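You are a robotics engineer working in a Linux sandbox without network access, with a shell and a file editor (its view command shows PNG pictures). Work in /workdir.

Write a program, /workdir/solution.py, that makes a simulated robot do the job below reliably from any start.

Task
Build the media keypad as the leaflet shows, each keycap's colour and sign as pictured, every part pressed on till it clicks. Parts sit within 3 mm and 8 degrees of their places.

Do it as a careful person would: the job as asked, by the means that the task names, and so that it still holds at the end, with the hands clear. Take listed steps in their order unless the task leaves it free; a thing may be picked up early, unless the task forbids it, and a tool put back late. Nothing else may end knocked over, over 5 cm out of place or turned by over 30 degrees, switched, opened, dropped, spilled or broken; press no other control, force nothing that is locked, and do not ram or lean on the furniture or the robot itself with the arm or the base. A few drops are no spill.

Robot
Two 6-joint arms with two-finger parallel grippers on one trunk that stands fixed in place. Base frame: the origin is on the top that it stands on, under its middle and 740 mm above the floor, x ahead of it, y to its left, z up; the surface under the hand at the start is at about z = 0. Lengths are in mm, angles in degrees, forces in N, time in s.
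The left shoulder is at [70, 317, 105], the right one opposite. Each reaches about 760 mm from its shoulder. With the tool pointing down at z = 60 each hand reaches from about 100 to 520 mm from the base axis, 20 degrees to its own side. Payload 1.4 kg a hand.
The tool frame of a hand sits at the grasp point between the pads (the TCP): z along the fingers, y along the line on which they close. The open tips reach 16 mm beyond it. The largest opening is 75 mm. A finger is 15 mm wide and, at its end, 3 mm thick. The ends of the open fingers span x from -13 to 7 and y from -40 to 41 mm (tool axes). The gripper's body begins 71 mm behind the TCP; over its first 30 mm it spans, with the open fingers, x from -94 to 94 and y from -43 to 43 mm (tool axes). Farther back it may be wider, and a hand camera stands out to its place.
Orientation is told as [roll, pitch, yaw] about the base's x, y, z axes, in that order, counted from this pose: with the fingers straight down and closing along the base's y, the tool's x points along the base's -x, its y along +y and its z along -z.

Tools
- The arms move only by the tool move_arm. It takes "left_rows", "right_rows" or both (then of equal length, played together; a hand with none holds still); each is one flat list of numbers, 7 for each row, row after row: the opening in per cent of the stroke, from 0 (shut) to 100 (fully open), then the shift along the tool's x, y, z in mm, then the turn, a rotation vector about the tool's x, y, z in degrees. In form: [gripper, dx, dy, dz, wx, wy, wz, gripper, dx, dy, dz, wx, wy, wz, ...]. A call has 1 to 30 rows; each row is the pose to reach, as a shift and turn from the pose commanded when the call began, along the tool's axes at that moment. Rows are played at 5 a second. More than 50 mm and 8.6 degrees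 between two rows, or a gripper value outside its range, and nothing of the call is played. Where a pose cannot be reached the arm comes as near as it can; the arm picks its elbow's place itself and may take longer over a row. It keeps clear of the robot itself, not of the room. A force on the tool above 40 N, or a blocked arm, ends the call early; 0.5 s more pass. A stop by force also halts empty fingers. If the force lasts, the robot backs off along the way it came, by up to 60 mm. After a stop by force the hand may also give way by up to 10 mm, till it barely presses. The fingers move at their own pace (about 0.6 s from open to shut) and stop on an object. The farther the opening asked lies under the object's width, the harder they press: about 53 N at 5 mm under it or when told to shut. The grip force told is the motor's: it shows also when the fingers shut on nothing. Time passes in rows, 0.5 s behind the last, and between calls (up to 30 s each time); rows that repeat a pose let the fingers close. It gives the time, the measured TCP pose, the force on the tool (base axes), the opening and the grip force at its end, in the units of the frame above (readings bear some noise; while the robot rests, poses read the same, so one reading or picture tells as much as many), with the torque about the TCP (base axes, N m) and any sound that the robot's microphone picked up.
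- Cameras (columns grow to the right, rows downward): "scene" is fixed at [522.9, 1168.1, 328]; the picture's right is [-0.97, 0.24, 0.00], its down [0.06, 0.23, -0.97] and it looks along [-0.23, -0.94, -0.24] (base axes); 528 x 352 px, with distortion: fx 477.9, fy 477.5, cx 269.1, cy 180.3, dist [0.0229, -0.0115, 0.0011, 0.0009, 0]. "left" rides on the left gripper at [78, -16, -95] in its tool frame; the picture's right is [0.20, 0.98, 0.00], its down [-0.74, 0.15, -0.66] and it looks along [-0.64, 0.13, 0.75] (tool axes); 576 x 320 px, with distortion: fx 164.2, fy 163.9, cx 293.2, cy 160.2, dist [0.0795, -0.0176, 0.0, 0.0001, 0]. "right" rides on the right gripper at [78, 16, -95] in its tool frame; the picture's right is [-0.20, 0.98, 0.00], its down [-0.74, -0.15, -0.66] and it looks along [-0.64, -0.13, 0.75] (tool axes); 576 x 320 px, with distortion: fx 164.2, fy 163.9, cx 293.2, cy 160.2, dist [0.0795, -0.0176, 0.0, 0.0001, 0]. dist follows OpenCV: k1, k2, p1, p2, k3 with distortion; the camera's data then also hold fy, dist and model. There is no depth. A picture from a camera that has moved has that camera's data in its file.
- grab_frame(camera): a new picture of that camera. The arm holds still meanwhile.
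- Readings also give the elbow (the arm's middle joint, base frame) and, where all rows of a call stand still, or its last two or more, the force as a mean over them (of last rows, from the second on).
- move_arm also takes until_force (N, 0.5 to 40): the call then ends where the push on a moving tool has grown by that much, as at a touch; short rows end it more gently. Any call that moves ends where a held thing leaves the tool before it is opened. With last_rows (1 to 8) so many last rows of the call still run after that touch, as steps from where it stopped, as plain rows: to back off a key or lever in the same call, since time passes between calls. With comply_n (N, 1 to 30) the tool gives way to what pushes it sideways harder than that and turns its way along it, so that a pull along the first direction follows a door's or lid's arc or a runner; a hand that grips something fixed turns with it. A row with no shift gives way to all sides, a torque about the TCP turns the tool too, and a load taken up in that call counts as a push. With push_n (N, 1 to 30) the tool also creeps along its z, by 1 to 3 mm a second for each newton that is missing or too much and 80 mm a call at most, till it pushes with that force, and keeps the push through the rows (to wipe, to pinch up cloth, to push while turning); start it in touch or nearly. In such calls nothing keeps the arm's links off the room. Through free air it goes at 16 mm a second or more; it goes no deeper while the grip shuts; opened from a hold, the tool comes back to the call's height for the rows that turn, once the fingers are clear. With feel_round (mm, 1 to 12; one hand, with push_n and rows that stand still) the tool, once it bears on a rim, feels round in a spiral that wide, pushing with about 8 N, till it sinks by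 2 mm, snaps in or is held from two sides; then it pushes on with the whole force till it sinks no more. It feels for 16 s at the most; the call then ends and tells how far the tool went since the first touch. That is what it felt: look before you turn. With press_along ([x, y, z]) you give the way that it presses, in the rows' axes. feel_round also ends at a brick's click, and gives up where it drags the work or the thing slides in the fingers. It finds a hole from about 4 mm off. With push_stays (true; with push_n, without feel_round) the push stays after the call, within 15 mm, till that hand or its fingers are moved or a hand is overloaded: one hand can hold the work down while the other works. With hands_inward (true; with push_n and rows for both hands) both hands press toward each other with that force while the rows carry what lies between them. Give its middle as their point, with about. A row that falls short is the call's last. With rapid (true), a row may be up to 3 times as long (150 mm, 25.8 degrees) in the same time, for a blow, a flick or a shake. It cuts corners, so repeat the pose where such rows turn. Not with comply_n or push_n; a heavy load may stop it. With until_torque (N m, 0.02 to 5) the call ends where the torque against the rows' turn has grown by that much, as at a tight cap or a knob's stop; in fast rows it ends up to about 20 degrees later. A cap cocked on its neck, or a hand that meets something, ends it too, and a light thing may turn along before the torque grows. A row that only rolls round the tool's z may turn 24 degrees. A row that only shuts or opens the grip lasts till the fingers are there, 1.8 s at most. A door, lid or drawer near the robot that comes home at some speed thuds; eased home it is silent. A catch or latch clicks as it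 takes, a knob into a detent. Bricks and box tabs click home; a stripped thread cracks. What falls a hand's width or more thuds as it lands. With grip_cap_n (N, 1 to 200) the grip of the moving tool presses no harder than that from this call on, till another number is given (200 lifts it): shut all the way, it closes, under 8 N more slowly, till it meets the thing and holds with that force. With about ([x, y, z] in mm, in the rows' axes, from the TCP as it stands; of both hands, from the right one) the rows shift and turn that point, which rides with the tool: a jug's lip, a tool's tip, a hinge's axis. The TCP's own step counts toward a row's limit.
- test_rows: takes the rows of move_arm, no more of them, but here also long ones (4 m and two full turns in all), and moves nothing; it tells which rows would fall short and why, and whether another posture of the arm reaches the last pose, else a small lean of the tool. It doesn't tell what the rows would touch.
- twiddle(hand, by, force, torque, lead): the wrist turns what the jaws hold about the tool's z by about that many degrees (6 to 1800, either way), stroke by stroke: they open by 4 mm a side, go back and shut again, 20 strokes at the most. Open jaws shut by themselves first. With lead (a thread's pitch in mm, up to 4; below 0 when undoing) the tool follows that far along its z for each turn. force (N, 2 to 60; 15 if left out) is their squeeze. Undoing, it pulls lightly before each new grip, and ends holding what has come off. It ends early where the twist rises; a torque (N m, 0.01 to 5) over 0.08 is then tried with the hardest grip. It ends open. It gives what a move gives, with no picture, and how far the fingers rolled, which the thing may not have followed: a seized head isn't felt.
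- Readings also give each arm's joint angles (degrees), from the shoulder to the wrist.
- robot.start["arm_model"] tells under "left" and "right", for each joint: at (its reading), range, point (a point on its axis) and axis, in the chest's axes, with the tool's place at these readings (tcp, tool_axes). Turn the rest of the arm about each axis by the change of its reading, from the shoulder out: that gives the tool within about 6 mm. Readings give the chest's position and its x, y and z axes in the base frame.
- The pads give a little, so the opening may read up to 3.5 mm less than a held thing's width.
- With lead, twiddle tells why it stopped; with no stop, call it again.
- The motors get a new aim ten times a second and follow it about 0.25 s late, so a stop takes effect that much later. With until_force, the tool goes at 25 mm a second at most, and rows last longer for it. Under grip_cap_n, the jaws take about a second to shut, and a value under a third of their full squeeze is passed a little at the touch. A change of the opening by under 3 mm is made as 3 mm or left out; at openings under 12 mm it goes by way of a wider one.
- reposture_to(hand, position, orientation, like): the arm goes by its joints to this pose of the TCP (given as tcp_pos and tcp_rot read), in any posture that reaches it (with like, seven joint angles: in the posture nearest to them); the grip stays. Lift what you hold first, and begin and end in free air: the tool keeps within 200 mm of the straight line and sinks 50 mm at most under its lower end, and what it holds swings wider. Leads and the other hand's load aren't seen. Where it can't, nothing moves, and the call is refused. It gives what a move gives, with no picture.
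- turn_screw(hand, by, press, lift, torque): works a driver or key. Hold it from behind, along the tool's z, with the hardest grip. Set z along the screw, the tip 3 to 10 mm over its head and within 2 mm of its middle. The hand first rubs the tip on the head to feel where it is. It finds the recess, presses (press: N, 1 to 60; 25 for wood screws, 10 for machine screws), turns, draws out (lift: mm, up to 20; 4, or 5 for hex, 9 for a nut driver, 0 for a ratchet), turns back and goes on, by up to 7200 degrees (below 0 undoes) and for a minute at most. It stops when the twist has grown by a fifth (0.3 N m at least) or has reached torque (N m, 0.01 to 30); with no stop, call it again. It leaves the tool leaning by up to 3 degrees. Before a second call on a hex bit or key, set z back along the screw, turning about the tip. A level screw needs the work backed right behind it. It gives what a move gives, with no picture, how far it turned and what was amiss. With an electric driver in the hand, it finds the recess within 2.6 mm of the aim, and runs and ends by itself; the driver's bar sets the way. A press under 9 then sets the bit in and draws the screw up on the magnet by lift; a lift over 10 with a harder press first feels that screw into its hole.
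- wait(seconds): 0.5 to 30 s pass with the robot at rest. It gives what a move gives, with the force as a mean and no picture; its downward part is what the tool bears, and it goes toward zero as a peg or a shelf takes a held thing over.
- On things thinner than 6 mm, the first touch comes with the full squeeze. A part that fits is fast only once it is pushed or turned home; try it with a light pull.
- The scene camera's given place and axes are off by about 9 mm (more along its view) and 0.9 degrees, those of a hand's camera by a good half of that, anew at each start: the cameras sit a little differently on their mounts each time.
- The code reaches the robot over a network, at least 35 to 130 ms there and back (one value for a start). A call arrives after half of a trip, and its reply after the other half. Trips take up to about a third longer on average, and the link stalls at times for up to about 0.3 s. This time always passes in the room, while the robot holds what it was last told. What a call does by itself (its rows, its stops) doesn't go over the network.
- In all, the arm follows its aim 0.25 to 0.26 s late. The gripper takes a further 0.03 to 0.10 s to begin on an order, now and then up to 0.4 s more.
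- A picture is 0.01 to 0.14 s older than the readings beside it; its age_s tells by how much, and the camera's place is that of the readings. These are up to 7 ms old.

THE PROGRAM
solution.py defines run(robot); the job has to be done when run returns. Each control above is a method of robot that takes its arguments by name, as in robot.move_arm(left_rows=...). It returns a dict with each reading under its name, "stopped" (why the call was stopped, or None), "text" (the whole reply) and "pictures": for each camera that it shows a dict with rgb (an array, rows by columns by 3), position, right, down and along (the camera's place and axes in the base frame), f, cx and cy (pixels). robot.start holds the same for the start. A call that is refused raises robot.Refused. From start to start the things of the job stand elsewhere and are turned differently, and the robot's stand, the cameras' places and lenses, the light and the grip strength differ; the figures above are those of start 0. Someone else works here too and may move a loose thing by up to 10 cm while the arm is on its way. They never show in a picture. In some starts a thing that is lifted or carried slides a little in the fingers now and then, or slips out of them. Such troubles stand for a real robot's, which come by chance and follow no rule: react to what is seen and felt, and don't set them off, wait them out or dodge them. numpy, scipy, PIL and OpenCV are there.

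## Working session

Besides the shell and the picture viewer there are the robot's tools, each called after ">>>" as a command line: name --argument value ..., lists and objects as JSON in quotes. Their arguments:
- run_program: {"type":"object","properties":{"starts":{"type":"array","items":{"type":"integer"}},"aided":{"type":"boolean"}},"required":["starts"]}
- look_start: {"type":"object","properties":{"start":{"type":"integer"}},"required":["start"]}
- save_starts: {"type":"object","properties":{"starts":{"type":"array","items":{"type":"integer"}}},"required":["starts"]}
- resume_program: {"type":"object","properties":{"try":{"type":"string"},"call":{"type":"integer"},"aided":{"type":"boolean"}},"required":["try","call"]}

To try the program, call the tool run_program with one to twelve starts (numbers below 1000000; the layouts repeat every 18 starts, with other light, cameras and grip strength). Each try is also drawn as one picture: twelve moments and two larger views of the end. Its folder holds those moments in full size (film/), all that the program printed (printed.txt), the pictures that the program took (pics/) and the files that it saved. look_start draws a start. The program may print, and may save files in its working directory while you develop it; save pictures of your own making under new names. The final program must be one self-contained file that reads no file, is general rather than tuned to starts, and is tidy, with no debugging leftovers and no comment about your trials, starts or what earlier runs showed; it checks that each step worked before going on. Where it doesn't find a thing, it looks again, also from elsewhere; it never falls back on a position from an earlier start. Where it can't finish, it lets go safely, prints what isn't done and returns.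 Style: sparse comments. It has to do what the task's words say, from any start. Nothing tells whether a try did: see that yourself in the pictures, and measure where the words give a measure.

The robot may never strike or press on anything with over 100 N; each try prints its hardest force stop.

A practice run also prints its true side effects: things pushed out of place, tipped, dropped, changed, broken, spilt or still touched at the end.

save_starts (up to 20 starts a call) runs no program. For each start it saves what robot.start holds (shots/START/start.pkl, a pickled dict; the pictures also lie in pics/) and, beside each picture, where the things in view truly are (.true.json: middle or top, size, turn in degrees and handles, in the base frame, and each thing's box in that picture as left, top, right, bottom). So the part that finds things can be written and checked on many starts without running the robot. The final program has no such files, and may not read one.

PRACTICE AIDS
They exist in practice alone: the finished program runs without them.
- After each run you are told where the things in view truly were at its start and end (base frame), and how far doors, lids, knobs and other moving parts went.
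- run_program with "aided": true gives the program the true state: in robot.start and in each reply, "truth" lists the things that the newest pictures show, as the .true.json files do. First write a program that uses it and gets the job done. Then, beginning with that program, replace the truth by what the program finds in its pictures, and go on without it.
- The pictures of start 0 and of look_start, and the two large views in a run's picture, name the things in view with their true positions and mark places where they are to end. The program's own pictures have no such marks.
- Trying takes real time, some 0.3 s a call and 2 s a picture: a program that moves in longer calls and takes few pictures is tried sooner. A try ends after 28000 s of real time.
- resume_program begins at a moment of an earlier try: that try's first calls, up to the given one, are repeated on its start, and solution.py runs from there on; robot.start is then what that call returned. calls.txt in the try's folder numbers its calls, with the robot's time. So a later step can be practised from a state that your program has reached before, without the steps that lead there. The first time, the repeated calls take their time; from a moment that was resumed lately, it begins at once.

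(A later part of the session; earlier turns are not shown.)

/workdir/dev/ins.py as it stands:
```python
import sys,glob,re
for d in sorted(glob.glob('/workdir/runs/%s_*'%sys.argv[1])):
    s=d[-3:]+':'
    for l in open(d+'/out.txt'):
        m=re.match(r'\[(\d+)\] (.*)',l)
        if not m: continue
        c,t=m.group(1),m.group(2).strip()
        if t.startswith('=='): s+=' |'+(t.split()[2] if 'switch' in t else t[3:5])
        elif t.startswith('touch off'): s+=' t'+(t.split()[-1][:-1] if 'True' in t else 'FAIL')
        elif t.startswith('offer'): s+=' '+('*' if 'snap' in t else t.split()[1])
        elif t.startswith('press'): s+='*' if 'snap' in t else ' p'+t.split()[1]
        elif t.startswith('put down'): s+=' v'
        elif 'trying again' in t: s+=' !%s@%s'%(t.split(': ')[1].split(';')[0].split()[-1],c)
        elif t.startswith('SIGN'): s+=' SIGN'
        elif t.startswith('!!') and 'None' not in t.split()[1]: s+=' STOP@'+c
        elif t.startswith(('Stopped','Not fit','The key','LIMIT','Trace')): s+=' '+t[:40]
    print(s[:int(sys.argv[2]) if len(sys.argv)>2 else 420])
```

```bash
cd /workdir && dev/mk.sh f1 && cat src/e_hand.py src/f_things.py && cat dev/rec.py dev/x0.py
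```

```text
PLAY = np.array([0.21, 0.52, 0.48, 0.24, 0.26, 0.24])
STRAIGHT = 52.0


class Sight:
    """The case or the holder as one view shows it, in the hand's frame."""

    def __init__(self, name, height, view, fit):
        self.name, self.height, self.q, self.side = name, height, view.q, view.side
        self.seen, self.information, self.cost = inverse(view.hand) @ fit.pose, fit.information, fit.cost / fit.area


class Gauge:
    """Learns from flat things on the table how the true arm differs from its readings."""

    def __init__(self, arm):
        self.arm, self.marks = arm, {}
        self.state = np.r_[0, -1, 0, 0, 0, 0, 0, 0.06, 0.08, 0.7, 0, 0, 0.14, 0, 0, 0, 0.08, 0.08, -2.2, 1.5, 0, -0.2, 0, 0]
        self.spread = np.diag(np.r_[0, [2.0] * 5, 0, 0.08, 0.1, 0.3, 0.2, 0, 0.04, 0, 0, 0.03, 0.05, 0.04,
                                    [1.2] * 3, [0.3] * 3] ** 2)

    def bend(self, q, side):
        return self.state[:6] + self.state[6:12] * self.arm.weight(q) - self.state[12:18] * side

    def flange(self):
        return nudge(np.eye(4), self.state[18:24])

    def hand(self, q, side):
        return self.arm.pose(q + self.bend(q, side)) @ self.flange()

    def mark(self, name):
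        x, y, z, yaw = self.state[self.marks[name]]
        return shift(x, y, z) @ spin(0, 0, yaw)

    def rates(self, q, side, point):
        """How each unknown shifts and turns the hand at a point, and how each joint does."""
        hand, J = self.hand(q, side), self.arm.rates(q + self.bend(q, side), point)[1]
        R, H = hand[:3, :3], np.zeros((6, len(self.state)))
        H[:, :18] = np.hstack([J, J * self.arm.weight(q), -J * side])
        H[:3, 18:21], H[3:, 21:24] = R, R
        H[:3, 21:24] = np.radians(cross(R.T, point - hand[:3, 3])).T
        return H, J

    def agreed(self, views):
        """The gauge taught by those views, one sight of each, that agree best; and their number."""
        options = [(0, 0, self)]
        for first, sights in enumerate(views):
            for lead in sights:
                score, count, gauge = 0, 0, self
                for choices in [[lead]] + views[first + 1:] + views[:first]:
                    steps = [(*gauge.taught(sight), sight) for sight in choices]
                    steps = [(2 - (surprise / 6) ** 2 - 5 * min(sight.cost, 0.3), taught)
                             for taught, surprise, sight in steps if surprise < 6.5]
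                    if steps:
                        gain, gauge = max(steps, key=lambda step: step[0])
                        score, count = score + gain, count + 1
                options.append((score, count, gauge))
        return max(options, key=lambda option: option[0])[:0:-1]

    def taught(self, sight):
        """The gauge after a sight, and how unlikely that sight was, in standard deviations."""
        gauge = copy.copy(self)
        gauge.marks = dict(self.marks)
        return gauge, gauge.learn(sight)

    def learn(self, sight):
        name, q, side, seen = sight.name, sight.q, sight.side, sight.seen
        if name not in self.marks:
            pose = self.hand(q, side) @ seen
            self.marks[name] = np.arange(4) + len(self.state)
            self.state = np.r_[self.state, pose[:2, 3], sight.height, heading(pose[:3, 0])]
            self.spread = np.pad(self.spread, (0, 4))
            self.spread[self.marks[name], self.marks[name]] = np.array([100, 100, 0.3, 30]) ** 2
        before = self.state.copy()
        for _ in range(3):
            pose = self.hand(q, side) @ seen
            H, J = self.rates(q, side, pose[:3, 3])
            H[[0, 1, 2, 5], self.marks[name]] = -1
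            noise = 4 * np.linalg.inv(sight.information + 1e-3 * np.eye(6)) + 0.07 ** 2 * J @ J.T
            noise += np.diag(np.repeat([0.4, 0.15], 3) ** 2)
            surprise = offset(self.mark(name), pose) + H @ (self.state - before)
            total = H @ self.spread @ H.T + noise
            gain = self.spread @ H.T @ np.linalg.inv(total)
            self.state = before + gain @ surprise
        self.spread = self.spread - gain @ total @ gain.T
        return math.sqrt(surprise @ np.linalg.solve(total, surprise))


class Hand:
    """The left hand: where it truly is, how to move it, and what its camera sees."""

    def __init__(self, robot):
        self.robot, self.arm = robot, Arm(robot.start)
        self.gauge = Gauge(self.arm)
        self.q, self.lag, self.side, self.opening = self.arm.rest, np.zeros(6), np.zeros(6), 75.0
        self.snapped, self.barred = False, []
        self.note(robot.start, self.q)
        view = View(robot.start["pictures"]["left"])
        self.lens, self.balance, self.mount = view.lens, None, None
        self.drawn_mount = inverse(self.arm.pose(self.q)) @ view.pose

    def note(self, reply, aim):
        R = Rotation.from_euler("xyz", reply["left_tcp_rot"], degrees=True).as_matrix() @ np.diag([-1.0, 1, -1])
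        self.reply, self.width = reply, reply["left_width"]
        self.force = np.array(reply.get("left_mean force") or reply["left_force"])
        self.blocked = self.force[2] > 2.2
        self.snapped |= any(sound in str(reply.get("heard")) for sound in ("snap", "click"))
        self.follow(frame(R, reply["left_tcp_pos"]), np.array(reply["left_joint angles"])[Arm.JOINTS], aim)

    def follow(self, tool, rough, aim):
        q = self.arm.solve(tool, rough)
        q = rough if q is None or np.abs(q - rough).max() > 1 else q
        self.side = np.clip(self.side + (q - self.q) / 0.15, -1, 1)
        trail = np.where(np.abs(q - self.q) > 0.15, np.sign(q - self.q), aim - q)
        self.q, self.lag = q, np.clip(trail, -PLAY, PLAY)

    @property
    def pose(self):
        return self.gauge.hand(self.q, self.side)

    @property
    def give(self):
        """How far the arm yields to each newton that presses on the hand from below."""
        return 0.036 * float(np.square(self.arm.rates(self.q)[1][2]).sum())

    def joints(self, pose, near=None):
        """The readings at which the hand is at that pose, or None."""
        q = self.arm.solve(pose @ inverse(self.gauge.flange()), near)
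        return None if q is None else q - self.gauge.bend(q, 0)

    def rows(self, poses):
        steps = [inverse(poses[0]) @ pose for pose in poses[1:]]
        return [float(v) for step in steps for v in (self.opening / 0.75, *step[:3, 3], *turn_vector(step))]

    def clears(self, pose):
        """Asks the robot whether the arm keeps off its own body at a pose near the shoulder."""
        inward = (self.arm.root - pose[:3, 3]) * (1, 1, 0)
        if norm(inward) > 230:
            return True
        q = self.joints(shift(*unit(inward) * 3) @ raised(pose, -5))
        if q is None or any(np.abs(q - other).max() < 2.5 for other in self.barred):
            return False
        rows = self.rows([self.arm.pose(between) for between in np.linspace(self.q + self.lag, q, 5)])
        if "no clear posture" in self.robot.test_rows(left_rows=rows)["text"]:
            self.barred.append(q)
            return False
        return True

    def send(self, aims, sunk=None, **options):
        """Commands joint angles; a hand that bears on something has its command sunk into it, which is taken back."""
        sunk = self.blocked * min(self.force[2], 6) * self.give if sunk is None else sunk
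        aims = aims + aims[-1:] * int(np.clip(4 + (STRAIGHT - aims[-1][2]) / 6, 0, 4))
        for first in range(0, len(aims), 24):
            poses = [raised(self.arm.pose(self.q + self.lag), -sunk * (first == 0))]
            for aim in aims[first:first + 24]:
                step = offset(self.arm.pose(aim), poses[-1])
                count = int(max(norm(step[:3]) / 47, norm(step[3:]) / 8)) + 1
                poses += [nudge(poses[-1], step * (i + 1) / count) for i in range(count)]
            try:
                self.note(self.robot.move_arm(left_rows=self.rows(poses), **options), aim)
            except self.robot.Refused:
                return False
            if self.reply["stopped"]:
                return False
        return True

    def aims(self, stations, stride):
        """Commands that lead through these joint angles, leading each joint by its play."""
        aims, last = [self.q + self.lag], self.q - self.gauge.state[12:18] * self.side
        for q in stations:
            way = np.where(np.abs(q - last) > 0.04, np.sign(q - last), 0)
            lead = way * (PLAY + self.gauge.state[12:18])
            still = np.clip(aims[-1], last - 1.5 * PLAY, last + 1.5 * PLAY)
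            start, aim = np.where(way, last + lead, still), np.where(way, q + lead, still)
            steps = [self.arm.rates(between)[1] @ (aim - start) for between in np.linspace(start, aim, 3)]
            rows = [max(norm(step[:3]) / stride, norm(step[3:]) / 6.5) for step in steps]
            rows.append(np.abs(aim - start)[1:4].max() / (2.5 if min(start[2], aim[2]) < STRAIGHT else 6))
            count = int(max(rows)) + 1
            aims += list(np.linspace(start, aim, count + 1)[1:])
            last = np.where(way, q, last)
        return aims[1:]

    def go(self, poses, stride=30, rest=0, **options):
        stations = [self.joints(pose) for pose in poses]
        if any(self.arm.room(q) < 0 for q in stations):
            return False
        aims = self.aims(stations, stride)
        return self.send(aims + aims[-1:] * rest, **options)

    def creep(self, pose, point, weights):
        """The small step of the fewest joints that brings a point of the hand there; the others rest mid-play."""
        now, slack = self.pose, self.gauge.state[12:18]
        J = self.arm.rates(self.q + self.gauge.bend(self.q, self.side), place(now, point))[1] * weights[:, None]
        error = offset(pose @ shift(*point), now @ shift(*point)) * weights
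        options = []
        for used in itertools.product((0, 1), repeat=6):
            A = J * used
            step = np.linalg.solve(A.T @ A + 0.05 * np.eye(6), A.T @ error)
            lead = (np.sign(step) * (PLAY + slack) - slack * self.side) * used
            risk = np.linalg.norm(J, axis=0) * (0.2 * np.abs(lead - self.lag) + 0.03) * used
            options.append((norm(A @ step - error) ** 2 + norm(risk) ** 2 + 9 * (not any(used)), step + lead))
        return self.q + min(options, key=lambda option: option[0])[1]

    def settle(self, pose, sideways=0.6, upright=1.0, tries=6, point=(2, 0, 16)):
        """Creeps up on a pose until a point of the hand is where it belongs."""
        weights = np.array([1, 1, sideways / upright, 0.4, 0.4, 0.4])
        for _ in range(tries):
            error = offset(pose @ shift(*point), self.pose @ shift(*point))
            if norm(error[:2]) < sideways and abs(error[2]) < upright and norm(error[3:]) < 2.2:
                return True
            if not (self.go([pose], stride=8) if norm(error) > 12 else self.send([self.creep(pose, point, weights)])):
                break
        return False

    def slant(self, point):
        """How a point moves for each millimetre that the shoulder alone lowers it."""
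        rate = self.arm.rates(self.q, point)[1][:3, 1]
        return rate / -rate[2]

    def sink(self, depth, rolls=(0, 0)):
        """Lowers the hand by the shoulder alone, which keeps the other joints' play out of it; then rolls it."""
        lag = self.lag * self.blocked
        lag[1] = max(lag[1], PLAY[1])
        turned = np.eye(6)[1] * depth / -self.arm.rates(self.q)[1][2, 1]
        aims = list(np.linspace(self.q + lag, self.q + lag + turned, int(depth / 3) + 2)[1:])
        return self.send(aims + [aims[-1] + np.eye(6)[5] * roll for roll in rolls], 0)

    def wiggle(self, force):
        """Rolls to and fro while bearing down, so that a part slides down a chamfer."""
        return self.sink(max(force - self.force[2], 0) * self.give, (3, 3, -3, -3) * 3 + (0, 0, 0))

    def ease(self):
        """Takes back a push without moving."""
        for _ in range(4):
            if self.force[2] > 3:
                self.stay(3, min(0.8 * self.give * self.force[2], 40))

    def stay(self, rows, sunk=0, **options):
        return self.send([self.q + self.lag] * rows, sunk, **options)

    def grip(self, opening):
        """Moves the fingers with the joints mid-play, or their shudder would shift the arm."""
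        self.opening = opening
        self.send([self.q] * 3, 0)

    def look(self):
        if self.q[2] < STRAIGHT:
            self.stay(2)  # A nearly straight arm is slow to come to rest.
        view = View(self.robot.grab_frame(camera="left")["pictures"]["left"], self.lens, self.balance)
        self.follow(view.pose @ inverse(self.drawn_mount), self.q, self.q + self.lag)
        view.q, view.side, self.balance = self.q, self.side, view.balance
        if self.mount is None:
            self.find_fingers(view)
        self.locate(view).hide(finger_pieces(self.width, more=1.0), view.hand)
        return view

    def locate(self, view):
        view.hand = self.gauge.hand(view.q, view.side)
        view.pose = view.hand @ self.mount
        return view

    def find_fingers(self, view):
        """Measures where the camera sits on the hand."""
        view.pose = self.drawn_mount
        fit = Fit(Model(finger_pieces(self.width)), [view], np.eye(4), (5, 0.1), ((8, 8), (4, 8), (2, 6), (1, 8)))
        # The pads meet things a little beyond the fingers' visible ends.
        self.mount = shift(0.8, 0, -1.2) @ inverse(fit.pose) @ self.drawn_mount
def at_height(z, places):
    return [(x, y, z) for x, y in places]


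def case_probes(filled=0):
    holes = at_height(CASE_HEIGHT, HOLES[filled:] + [SLOT])
    plain = at_height(CASE_HEIGHT, [(x, y) for x in (14, 54) for y in (-20, 0, 20)] + [(x, 0) for x, _ in HOLES[:3]])
    return [("grey", 1, border(CASE_HEIGHT, 118, 78)), ("grey", -0.5, border(CASE_HEIGHT, 140, 100)),
            ("table", 0.5, border(0, 146, 106)), ("grey", 0.5, plain), ("dark", -0.5, plain),
            ("dark", len(holes) / 7, holes)]


def holder_probes():
    return [("orange", 1, border(12, 192, 88, 8)), ("orange", -1, border(12, 218, 114, 8))]


def tray_probes():
    return [("grey", 1, border(6, 214, 114, 8)), ("table", 1, border(4, 244, 144, 8)),
            ("paper", -0.5, border(6, 150, 90, 4))]


def leaflet_face():
    """The printed face's frame in the leaflet's own: x along its foot, y up its slope."""
    return shift(0, -96, 0) @ spin(63, 0, 0)


def leaflet_probes():
    def face(xs, ys):
        return place(leaflet_face(), [(x, y, 0) for x in xs for y in ys])

    foot, low, high = np.linspace(-200, 200, 11), (6, 22, 42, 68), (100, 160, 220, 280)
    return [("table", -1, face(foot, [7])), ("table", 1, [(x, -105, 0) for x in foot]),
            ("table", -1, face((-203, 203), low)), ("table", 1, face((-217, 217), low)),
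            ("paper", 0.7, face((-203, 203), high)), ("paper", -0.7, face((-218, 218), high))]


import pickle as _pk, time as _tm
np.set_printoptions(precision=2,suppress=True,linewidth=190)
class Rec:
    def __init__(s,robot):
        s._r=robot; s.start=robot.start; s.Refused=robot.Refused; s.log=[]; s.notes=[]
    def __getattr__(s,name):
        f=getattr(s._r,name)
        def call(**kw):
            o=f(**kw); s.log.append((name,kw,o)); return o
        return call
    def note(s,*a): s.notes.append((len(s.log),)+a)
    def save(s): _pk.dump(dict(start=s.start,log=s.log,notes=s.notes),open('log.pkl','wb'))
def read_pose(r): return frame(Rotation.from_euler('xyz',r['left_tcp_rot'],degrees=True).as_matrix()@np.diag([-1.,1,-1]),r['left_tcp_pos'])
_out=open('out.txt','w'); _t0=_tm.process_time(); _R=[None]
def print(*a,**k):
    _out.write('[%d] '%len(_R[0].log)+' '.join(str(x) for x in a)+'\n'); _out.flush()
def show(fit,k=3,i=0):
    p=fit.patches[i]; m,w,dr,_,_=p.compare(fit.pose)
    im=np.hstack([p.rgb,dr*(0.3+0.7*w[...,None]),128+2*m*w[...,None]]).clip(0,255).astype(np.uint8)
    return cv2.resize(im[::-1,::-1],None,fx=k,fy=k,interpolation=cv2.INTER_NEAREST)
def keep(tag,fit): _R[0].note('fit',tag,show(fit,1))
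def after(cls,name):
    def deco(f):
        old=getattr(cls,name)
        def new(s,*a,**k):
            r=old(s,*a,**k); f(s,r,*a,**k); return r
        setattr(cls,name,new)
    return deco
def A(v,n=1): return '['+' '.join('%.*f'%(n,x) for x in v)+']'
def tell(near,r=35):
    for n,k,o in _R[0].log[::-1]:
        if n=='grab_frame':
            return ' '.join('%s%s y%d t%d;'%(t['name'][:6],A(t['centre'],0),t['yaw'],t['tilt']) for t in o.get('truth',[]) if norm(np.array(t['centre'][:2])-near[:2])<r and t['name'] not in('keypad case','switch holder','keycap tray'))
_fit=Survey.fit
def fit(s,*a,**k): s.tracked=_fit(s,*a,**k); return s.tracked
Survey.fit=fit
@after(Gauge,'agreed')
def _(s,r,views): print('agreed',r[1],'of',len(views),[A([x.cost*100 for x in v],0) for v in views[-1:]])
@after(Survey,'begin')
def _(s,r): print('survey',{n:A([*p[:2,3],heading(p[:3,0])],0) for n,p in s.places.items()},[(p.kind.name[:3],A(p.centre[:2],0),round(float(p.merit),1)) for p in s.room.parts],'cpu %d'%(_tm.process_time()-_t0))
@after(Survey,'find')
def _(s,r,name): print('found',name,A([*s.places[name][:2,3],heading(s.places[name][:3,0])],0))
_track=Survey.track
def track(s,name,view,*a):
    old=s.places[name]; r=_track(s,name,view,*a)
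    print('   track',name,(A(offset(s.places[name],old)[[0,1,2,5]])+' mis %.0f'%s.tracked.misfit) if r else 'FAILED')
    return r
Survey.track=track
@after(Job,'examine')
def _(s,p,view,kind,near):
    print('  examine',p and '%s y%d t%d m%.2f fl%s lean%d moved %.1f'%(A(p.centre),heading(p.pose[:3,0]),angle(p.pose[:3,2],Z),p.merit,p.floor,p.leans,norm(p.centre-near)),tell(near,25))
@after(Job,'approach')
def _(s,r,site): g=r[1]; print('  stands in place') if g is None else print('  grasp c%.1f p%d sk%d o%.0f cov%d drop %s'%(g.cost,g.pitch,g.skew,g.opening,g.cover(),g.drop and round(g.drop,1)),'r%d'%norm((g.pose[:3,3]-s.room.arm.root)[:2]))
@after(Job,'feel')
def _(s,r,*a):
    if not s.survey.held or norm((s.hand.pose-s.survey.places['case'])[:2,3])>60: print('  feel',r and round(r,1),'F%.0f'%s.hand.force[2])
_mh=Job.measure_hold
def mh(s,view,*a):
    h=s.survey.held; old=h.pose; _mh(s,view,*a); d=offset(h.pose,old); print('   hold step',A(d[:3]),A(d[3:]),'at',A(h.pose[:3,3]),'w %.1f'%s.hand.width,'sure',h.sure)
Job.measure_hold=mh
@after(Held,'reread')
def _(s,r,v):
    if r: print('  SIGN TURNED',A(s.votes))
_to=Job.touch_off
def to(s,*a):
    old=s.survey.held.pose; r=_to(s,*a); print('  touch off',r,A(offset(s.survey.held.pose,old)[:3])); return r
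Job.touch_off=to
after(Job,'offer')(lambda s,r,*a: print('  offer %.1f'%r,'snap' if s.hand.snapped else ''))
after(Job,'tug')(lambda s,r,*a: print('  TUG',r))
after(Job,'press')(lambda s,r,*a: print('  press',r,'snap' if s.hand.snapped else ''))
@after(Planner,'put_down')
def _(s,r,site,held): print('  put down at',A(r[1][:2,3],0),'tilt hand %d part %d'%(angle(r[0][:3,2],-Z),angle((r[0]@held.pose)[:3,2],Z)))
_send=Hand.send
def send(s,*a,**k):
    r=_send(s,*a,**k); rp=s.reply
    if rp.get('stopped') or rp.get('heard'): print('   !!',rp.get('stopped'),rp.get('heard'),'F',A(s.force),'w',s.width)
    if k.get('push_n'): where(s,'push %s'%k['push_n'])
    return r
def where(s,tag):
    J=_R[0].job; site=SITES[min(len(J.survey.seated),len(SITES)-1)]
    if 'case' in J.survey.places:
        T=inverse(J.survey.places['case']@site.pose)@s.pose; h=J.survey.held
        if norm(T[:2,3])<15: print('    ',tag,('part '+A(place(T@h.pose,(0,0,-h.kind.foot))+Z*h.kind.foot)+' t%.0f'%angle((T@h.pose)[:3,2],Z)) if h else 'tip '+A(place(T,(1.85,0,16.8))-Z*site.kind.high[2]),'F%.0f'%s.force[2])
Hand.send=send
after(Hand,'settle')(lambda s,r,*a: where(s,'settled' if r else 'unsettled'))
after(Hand,'sink')(lambda s,r,*a: where(s,'wiggled' if len(a)>1 else 'sink'))
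after(Hand,'ease')(lambda s,r,*a: where(s,'eased'))
_mount=Job.mount
def mount(s,site): print('==',site.name,'t %.0f cpu %d'%(s.hand.reply.get('time',0),_tm.process_time()-_t0)); _mount(s,site)
Job.mount=mount
def run(robot):
    robot=_R[0]=Rec(robot)
    try:
        robot.job=Job(robot); work(robot.job)
    except BaseException:
        import traceback; print(traceback.format_exc()[-900:] if len(robot.log)<=LIMIT else 'LIMIT')
    robot.save()
_look=Survey.look
def look(s):
    h=s.hand; bal=h.balance; v=_look(s)
    _R[0].note('state',dict(gauge=(h.gauge.state.copy(),h.gauge.spread.copy(),dict(h.gauge.marks)),mount=h.mount,q=h.q,side=h.side,width=h.width,balance=bal,
        seated=[x.name for x in s.seated],places=dict(s.places),parts=[(p.kind.name,p.pose) for p in s.room.parts],held=s.held and (s.held.kind.name,s.held.pose)))
    return v
Survey.look=look
_send2=Hand.send
def send(s,*a,**k):
    if len(_R[0].log)>LIMIT: raise KeyboardInterrupt
    return _send2(s,*a,**k)
Hand.send=send; LIMIT=1100
```

>>> run_program --starts '[177,157,158,181,182,183]' --aided true

```text
start 177: the program ran to its end; ended at 1119 s after 677 calls; force stops 0; side effects: none; picture: runs/032_start177/film.png
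truly, at the start (base frame, mm): keypad case middle [375.0, 267.0, 14.0], turned -7.0 degrees; key switch middle [594.0, 443.0, 8.0], turned -104.0 degrees; key switch middle [577.0, 376.0, 8.0], turned 165.0 degrees; key switch middle [616.0, 497.0, 8.0], turned -16.0 degrees; key switch middle [528.0, 589.0, 8.0], turned 108.0 degrees; key switch middle [484.0, 370.0, 8.0], turned 33.0 degrees; key switch middle [443.0, 504.0, 8.0], turned 101.0 degrees; blue keycap middle [143.0, 173.0, 9.0], turned -130.0 degrees; green keycap middle [211.0, 179.0, 9.0], turned -130.0 degrees; yellow keycap middle [150.0, 105.0, 9.0], turned -130.0 degrees; red keycap middle [174.0, 210.0, 9.0], turned -130.0 degrees; white keycap middle [180.0, 142.0, 9.0], turned -130.0 degrees; display module middle [373.0, 448.0, 6.0], turned -83.0 degrees; copper knob middle [99.0, 82.0, 12.0], turned -130.0 degrees; keypad leaflet middle [488.0, 28.0, 133.0], turned -132.0 degrees; switch holder middle [495.0, 467.0, 6.0], turned -135.0 degrees
truly, at the end (base frame, mm): keypad case middle [374.0, 267.0, 14.0], turned -9.0 degrees; key switch middle [336.0, 292.0, 19.0], turned 81.0 degrees; blue keycap middle [336.0, 292.0, 28.0], turned -8.0 degrees; green keycap middle [355.0, 290.0, 28.0], turned -9.0 degrees; purple keycap middle [373.0, 287.0, 28.0], turned -9.0 degrees; yellow keycap middle [330.0, 255.0, 28.0], turned -9.0 degrees; red keycap middle [349.0, 252.0, 28.0], turned -9.0 degrees; white keycap middle [368.0, 249.0, 28.0], turned -9.0 degrees; display module middle [415.0, 282.0, 19.0], turned -9.0 degrees; copper knob middle [409.0, 242.0, 25.0], turned -124.0 degrees; keypad leaflet middle [488.0, 28.0, 133.0], turned -132.0 degrees; switch holder middle [508.0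, 463.0, 6.0], turned -143.0 degrees; keycap tray middle [147.0, 139.0, 5.0], turned -130.0 degrees; yellow polishing cloth middle [766.0, 380.0, 18.0], its own corners [[804.0, 313.0, 1.0], [874.0, 362.0, 7.0], [690.0, 423.0, 1.0], [671.0, 297.0, 1.0]], 29% lying open

start 157: the program ran to its end; ended at 1413 s after 882 calls; force stops 0; side effects: none; picture: runs/032_start157/film.png
truly, at the start (base frame, mm): keypad case middle [292.0, 302.0, 14.0], turned -24.0 degrees; key switch middle [618.0, 446.0, 8.0], turned 127.0 degrees; key switch middle [517.0, 391.0, 8.0], turned 48.0 degrees; key switch middle [641.0, 473.0, 8.0], turned -106.0 degrees; key switch middle [471.0, 355.0, 8.0], turned -159.0 degrees; key switch middle [566.0, 557.0, 8.0], turned 73.0 degrees; key switch middle [509.0, 574.0, 8.0], turned -163.0 degrees; blue keycap middle [137.0, 195.0, 9.0], turned -136.0 degrees; green keycap middle [205.0, 194.0, 9.0], turned -136.0 degrees; purple keycap middle [103.0, 162.0, 9.0], turned -136.0 degrees; yellow keycap middle [136.0, 127.0, 9.0], turned -136.0 degrees; red keycap middle [172.0, 229.0, 9.0], turned -136.0 degrees; white keycap middle [171.0, 161.0, 9.0], turned -136.0 degrees; display module middle [420.0, 370.0, 6.0], turned -120.0 degrees; copper knob middle [84.0, 110.0, 12.0], turned -136.0 degrees; switch holder middle [495.0, 467.0, 6.0], turned -135.0 degrees
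truly, at the end (base frame, mm): keypad case middle [292.0, 302.0, 14.0], turned -25.0 degrees; key switch middle [246.0, 302.0, 19.0], turned 65.0 degrees; key switch middle [279.0, 328.0, 19.0], turned 156.0 degrees; key switch middle [263.0, 294.0, 19.0], turned -115.0 degrees; key switch middle [262.0, 336.0, 19.0], turned -115.0 degrees; key switch middle [297.0, 320.0, 19.0], turned 65.0 degrees; blue keycap middle [262.0, 336.0, 28.0], turned -25.0 degrees; green keycap middle [279.0, 328.0, 28.0], turned -25.0 degrees; purple keycap middle [297.0, 320.0, 28.0], turned -25.0 degrees; yellow keycap middle [246.0, 302.0, 28.0], turned -26.0 degrees; red keycap middle [263.0, 294.0, 28.0], turned -26.0 degrees; white keycap middle [281.0, 286.0, 28.0], turned -25.0 degrees; display module middle [335.0, 304.0, 20.0], turned -24.0 degrees; copper knob middle [318.0, 268.0, 25.0], turned 28.0 degrees; keypad leaflet middle [516.0, 120.0, 133.0], turned -130.0 degrees; keycap tray middle [132.0, 167.0, 5.0], turned -135.0 degrees

start 158: the program ran to its end; ended at 1091 s after 709 calls; force stops 0; side effects: none; picture: runs/032_start158/film.png
truly, at the start (base frame, mm): keypad case middle [341.0, 358.0, 14.0], turned -37.0 degrees; key switch middle [644.0, 429.0, 8.0], turned 112.0 degrees; key switch middle [605.0, 461.0, 8.0], turned 2.0 degrees; key switch middle [532.0, 470.0, 14.0], turned -135.0 degrees; key switch middle [461.0, 518.0, 8.0], turned 39.0 degrees; key switch middle [498.0, 561.0, 8.0], turned -95.0 degrees; key switch middle [511.0, 388.0, 8.0], turned 44.0 degrees; blue keycap middle [172.0, 225.0, 9.0], turned -132.0 degrees; green keycap middle [240.0, 228.0, 9.0], turned -132.0 degrees; purple keycap middle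 [140.0, 189.0, 9.0], turned -132.0 degrees; yellow keycap middle [176.0, 157.0, 9.0], turned -132.0 degrees; red keycap middle [205.0, 260.0, 9.0], turned -132.0 degrees; white keycap middle [208.0, 192.0, 9.0], turned -132.0 degrees; display module middle [568.0, 634.0, 6.0], turned 131.0 degrees; copper knob middle [124.0, 136.0, 12.0], turned -132.0 degrees; keycap tray middle [174.0, 191.0, 5.0], turned -132.0 degrees
truly, at the end (base frame, mm): keypad case middle [340.0, 359.0, 14.0], turned -37.0 degrees; key switch middle [326.0, 346.0, 19.0], turned -38.0 degrees; key switch middle [311.0, 358.0, 19.0], turned -127.0 degrees; key switch middle [349.0, 376.0, 19.0], turned 53.0 degrees; key switch middle [318.0, 399.0, 19.0], turned -37.0 degrees; key switch middle [295.0, 369.0, 19.0], turned 142.0 degrees; key switch middle [333.0, 388.0, 19.0], turned 53.0 degrees; blue keycap middle [318.0, 399.0, 28.0], turned -38.0 degrees; green keycap middle [333.0, 388.0, 28.0], turned -37.0 degrees; purple keycap middle [349.0, 376.0, 28.0], turned -38.0 degrees; yellow keycap middle [295.0, 369.0, 28.0], turned -37.0 degrees; red keycap middle [311.0, 358.0, 28.0], turned -37.0 degrees; white keycap middle [326.0, 346.0, 28.0], turned -37.0 degrees; display module middle [383.0, 352.0, 21.0], turned -37.0 degrees; copper knob middle [359.0, 320.0, 25.0], turned 42.0 degrees; keycap tray middle [174.0, 190.0, 5.0], turned -132.0 degrees

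start 181: the program ran to its end; ended at 1151 s after 697 calls; force stops 0; side effects: none; picture: runs/032_start181/film.png
truly, at the start (base frame, mm): keypad case middle [388.0, 297.0, 14.0], turned 105.0 degrees; key switch middle [597.0, 411.0, 8.0], turned 98.0 degrees; key switch middle [552.0, 433.0, 8.0], turned -30.0 degrees; key switch middle [582.0, 460.0, 8.0], turned 105.0 degrees; key switch middle [558.0, 572.0, 14.0], turned -144.0 degrees; key switch middle [501.0, 374.0, 8.0], turned -177.0 degrees; key switch middle [480.0, 515.0, 14.0], turned -144.0 degrees; blue keycap middle [192.0, 200.0, 9.0], turned -119.0 degrees; green keycap middle [257.0, 219.0, 9.0], turned -119.0 degrees; purple keycap middle [169.0, 158.0, 9.0], turned -119.0 degrees; yellow keycap middle [211.0, 135.0, 9.0], turned -119.0 degrees; red keycap middle [215.0, 242.0, 9.0], turned -119.0 degrees; white keycap middle [234.0, 177.0, 9.0], turned -119.0 degrees; display module middle [406.0, 448.0, 10.0], turned 93.0 degrees; copper knob middle [166.0, 102.0, 12.0], turned -119.0 degrees; switch holder middle [512.0, 509.0, 6.0], turned -144.0 degrees
truly, at the end (base frame, mm): keypad case middle [389.0, 297.0, 14.0], turned 104.0 degrees; key switch middle [413.0, 280.0, 19.0], turned 14.0 degrees; key switch middle [371.0, 289.0, 19.0], turned -76.0 degrees; key switch middle [418.0, 261.0, 19.0], turned 15.0 degrees; key switch middle [408.0, 298.0, 19.0], turned 104.0 degrees; blue keycap middle [381.0, 252.0, 28.0], turned 104.0 degrees; green keycap middle [376.0, 270.0, 28.0], turned 104.0 degrees; purple keycap middle [371.0, 289.0, 28.0], turned 104.0 degrees; yellow keycap middle [418.0, 261.0, 28.0], turned 104.0 degrees; red keycap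 middle [413.0, 280.0, 28.0], turned 105.0 degrees; white keycap middle [408.0, 298.0, 28.0], turned 105.0 degrees; display module middle [360.0, 329.0, 19.0], turned 104.0 degrees; copper knob middle [399.0, 339.0, 25.0], turned 10.0 degrees; switch holder middle [529.0, 521.0, 6.0], turned -144.0 degrees; keypad leaflet middle [527.0, 92.0, 133.0], turned -121.0 degrees; keycap tray middle [202.0, 167.0, 5.0], turned -119.0 degrees

start 182: the program ran to its end; ended at 1067 s after 674 calls; force stops 0; side effects: none; picture: runs/032_start182/film.png
truly, at the start (base frame, mm): keypad case middle [306.0, 279.0, 14.0], turned -62.0 degrees; key switch middle [593.0, 529.0, 10.0], turned 90.0 degrees; key switch middle [552.0, 367.0, 8.0], turned -100.0 degrees; key switch middle [646.0, 482.0, 8.0], turned 175.0 degrees; key switch middle [522.0, 588.0, 8.0], turned -16.0 degrees; key switch middle [466.0, 549.0, 8.0], turned -47.0 degrees; key switch middle [377.0, 445.0, 8.0], turned 166.0 degrees; blue keycap middle [160.0, 180.0, 9.0], turned -139.0 degrees; green keycap middle [228.0, 176.0, 9.0], turned -139.0 degrees; purple keycap middle [124.0, 149.0, 9.0], turned -139.0 degrees; yellow keycap middle [155.0, 113.0, 9.0], turned -139.0 degrees; red keycap middle [196.0, 212.0, 9.0], turned -139.0 degrees; white keycap middle [191.0, 144.0, 9.0], turned -139.0 degrees; display module middle [425.0, 495.0, 6.0], turned 136.0 degrees; copper knob middle [102.0, 98.0, 12.0], turned -139.0 degrees; switch holder middle [495.0, 467.0, 6.0], turned -135.0 degrees
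truly, at the end (base frame, mm): keypad case middle [307.0, 280.0, 14.0], turned -63.0 degrees; key switch middle [271.0, 309.0, 19.0], turned 27.0 degrees; key switch middle [279.0, 292.0, 19.0], turned 117.0 degrees; key switch middle [322.0, 292.0, 19.0], turned 116.0 degrees; key switch middle [288.0, 275.0, 19.0], turned -152.0 degrees; key switch middle [313.0, 309.0, 19.0], turned 27.0 degrees; key switch middle [305.0, 326.0, 19.0], turned 117.0 degrees; blue keycap middle [305.0, 326.0, 28.0], turned -63.0 degrees; green keycap middle [313.0, 309.0, 28.0], turned -64.0 degrees; purple keycap middle [322.0, 292.0, 28.0], turned -64.0 degrees; yellow keycap middle [271.0, 309.0, 28.0], turned -64.0 degrees; red keycap middle [279.0, 292.0, 28.0], turned -64.0 degrees; white keycap middle [288.0, 275.0, 28.0], turned -62.0 degrees; display module middle [342.0, 256.0, 20.0], turned -62.0 degrees; copper knob middle [306.0, 237.0, 25.0], turned -157.0 degrees; keypad leaflet middle [458.0, 100.0, 133.0], turned -126.0 degrees

start 183: the program ran to its end; ended at 1336 s after 827 calls; force stops 0; side effects: none; picture: runs/032_start183/film.png
truly, at the start (base frame, mm): keypad case middle [367.0, 286.0, 14.0], turned 161.0 degrees; key switch middle [589.0, 421.0, 8.0], turned 160.0 degrees; key switch middle [645.0, 431.0, 8.0], turned 26.0 degrees; key switch middle [604.0, 486.0, 8.0], turned 38.0 degrees; key switch middle [411.0, 482.0, 8.0], turned 132.0 degrees; key switch middle [458.0, 525.0, 8.0], turned 112.0 degrees; key switch middle [462.0, 468.0, 14.0], turned -135.0 degrees; blue keycap middle [126.0, 191.0, 9.0], turned -130.0 degrees; green keycap middle [193.0, 198.0, 9.0], turned -130.0 degrees; purple keycap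 middle [95.0, 154.0, 9.0], turned -130.0 degrees; yellow keycap middle [132.0, 124.0, 9.0], turned -130.0 degrees; red keycap middle [156.0, 228.0, 9.0], turned -130.0 degrees; white keycap middle [163.0, 161.0, 9.0], turned -130.0 degrees; display module middle [533.0, 529.0, 14.0], turned 32.0 degrees; copper knob middle [82.0, 100.0, 12.0], turned -130.0 degrees; switch holder middle [495.0, 467.0, 6.0], turned -135.0 degrees
truly, at the end (base frame, mm): keypad case middle [369.0, 269.0, 14.0], turned 112.0 degrees; key switch middle [403.0, 238.0, 19.0], turned 23.0 degrees; key switch middle [389.0, 273.0, 19.0], turned -67.0 degrees; key switch middle [396.0, 255.0, 19.0], turned 112.0 degrees; key switch middle [353.0, 258.0, 19.0], turned -67.0 degrees; blue keycap middle [368.0, 223.0, 28.0], turned 113.0 degrees; green keycap middle [361.0, 241.0, 28.0], turned 112.0 degrees; purple keycap middle [353.0, 258.0, 28.0], turned 113.0 degrees; yellow keycap middle [403.0, 238.0, 28.0], turned 112.0 degrees; red keycap middle [396.0, 255.0, 28.0], turned 112.0 degrees; white keycap middle [389.0, 273.0, 28.0], turned 113.0 degrees; display module middle [337.0, 297.0, 21.0], turned 112.0 degrees; copper knob middle [373.0, 312.0, 25.0], turned -105.0 degrees; keypad leaflet middle [488.0, 115.0, 133.0], turned -136.0 degrees; switch holder middle [497.0, 468.0, 6.0], turned -135.0 degrees; keycap tray middle [127.0, 156.0, 5.0], turned -129.0 degrees
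```

```bash
cd /workdir && python dev/ins.py 032 700; cat dev/o.sh
```

```text
157: |1 t-0.6 1.0* |2 t-1.7 5.4 5.5 6.0 6.2 6.1 5.2 5.9 6.1 v t-1.9 1.4* |3 t-0.8 4.6 4.7 4.8 4.6 4.8 0.7* |4 !nothing@297 v t-1.8 0.9* |5 v t-1.2 0.8* |6 v t-2.4 0.5* |bl v t-1.8 * |gr t-0.7 * |pu v t0.1 * |ye t0.3 * |re v t-0.0 * |wh t-0.7 * |di v t-0.4 6.4 * |kn t-1.6 * The keypad is built.
158: |1 v t-1.8 6.1 1.2* |2 t-0.3 1.1* |3 t-0.5 0.9* |4 v t-1.2 0.6* |5 v t-1.2 0.5* |6 v t-0.8 0.8* |bl v t0.1 * |gr t-1.0 * |pu v t0.8 * |ye t0.4 * |re t0.9 * |wh t-0.5 * |di v t-0.9 * |kn t-0.2 * The keypad is built.
177: |1 t-2.5 0.8* |2 t-0.7 0.9* |3 t-2.3 2.1* |4 !nothing@165 !something@177 v t-2.3 1.0* |5 v t-2.6 1.4* |6 v t-2.9 1.8* |bl t-0.8 * |gr t-0.8 * |pu t-1.3 * |ye t-0.8 * |re t-0.8 * |wh t-1.4 * |di t0.1 6.8 * |kn t-2.8 * The keypad is built.
181: |1 t-1.8 1.4* |2 t-0.5 0.3* |3 v t-1.5 1.6* |4 v t-1.7 0.8* |5 v t-1.2 1.1* |6 !nothing@299 v t-0.9 1.0* |bl t-0.2 * |gr t-0.2 * |pu t-1.3 * |ye t0.4 * |re t-0.2 * |wh t-0.6 * |di v t0.5 * |kn t1.2 * The keypad is built.
182: |1 t0.4 2.5* |2 v t1.2 1.0* |3 !something@126 !something@133 v t0.3 0.7* |4 v t1.1 0.8* |5 v t0.2 0.8* |6 !something@335 v t-0.5 1.6* |bl t1.1 * |gr t0.6 * |pu t1.7 * |ye t0.9 * |re t1.3 * |wh t0.8 * |di v t1.4 * |kn !something@642 t0.2 * The keypad is built.
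183: |1 t0.1 0.7* |2 t0.8 0.7* |3 t0.1 1.1* |4 v t0.8 0.8* |5 v t0.9 0.9* |6 !was@288 v t-0.5 1.7* |bl v t0.8 * |gr t0.5 * |pu v t0.4 * |ye t0.3 * |re v t1.0 * |wh t0.3 2.9 3.1 3.1 * |di v t0.6 5.1 t-0.1 * |kn t0.4 * The keypad is built.
#!/bin/bash
# o.sh RUN [from] [to] : log lines between calls
awk -F'[][]' -v a=${2:-16} -v b=${3:-9999} '$2>=a && $2<=b' /workdir/runs/$1/out.txt | grep -v "${V:-track\|hold step\|eased}" | cut -c1-${W:-135}
```

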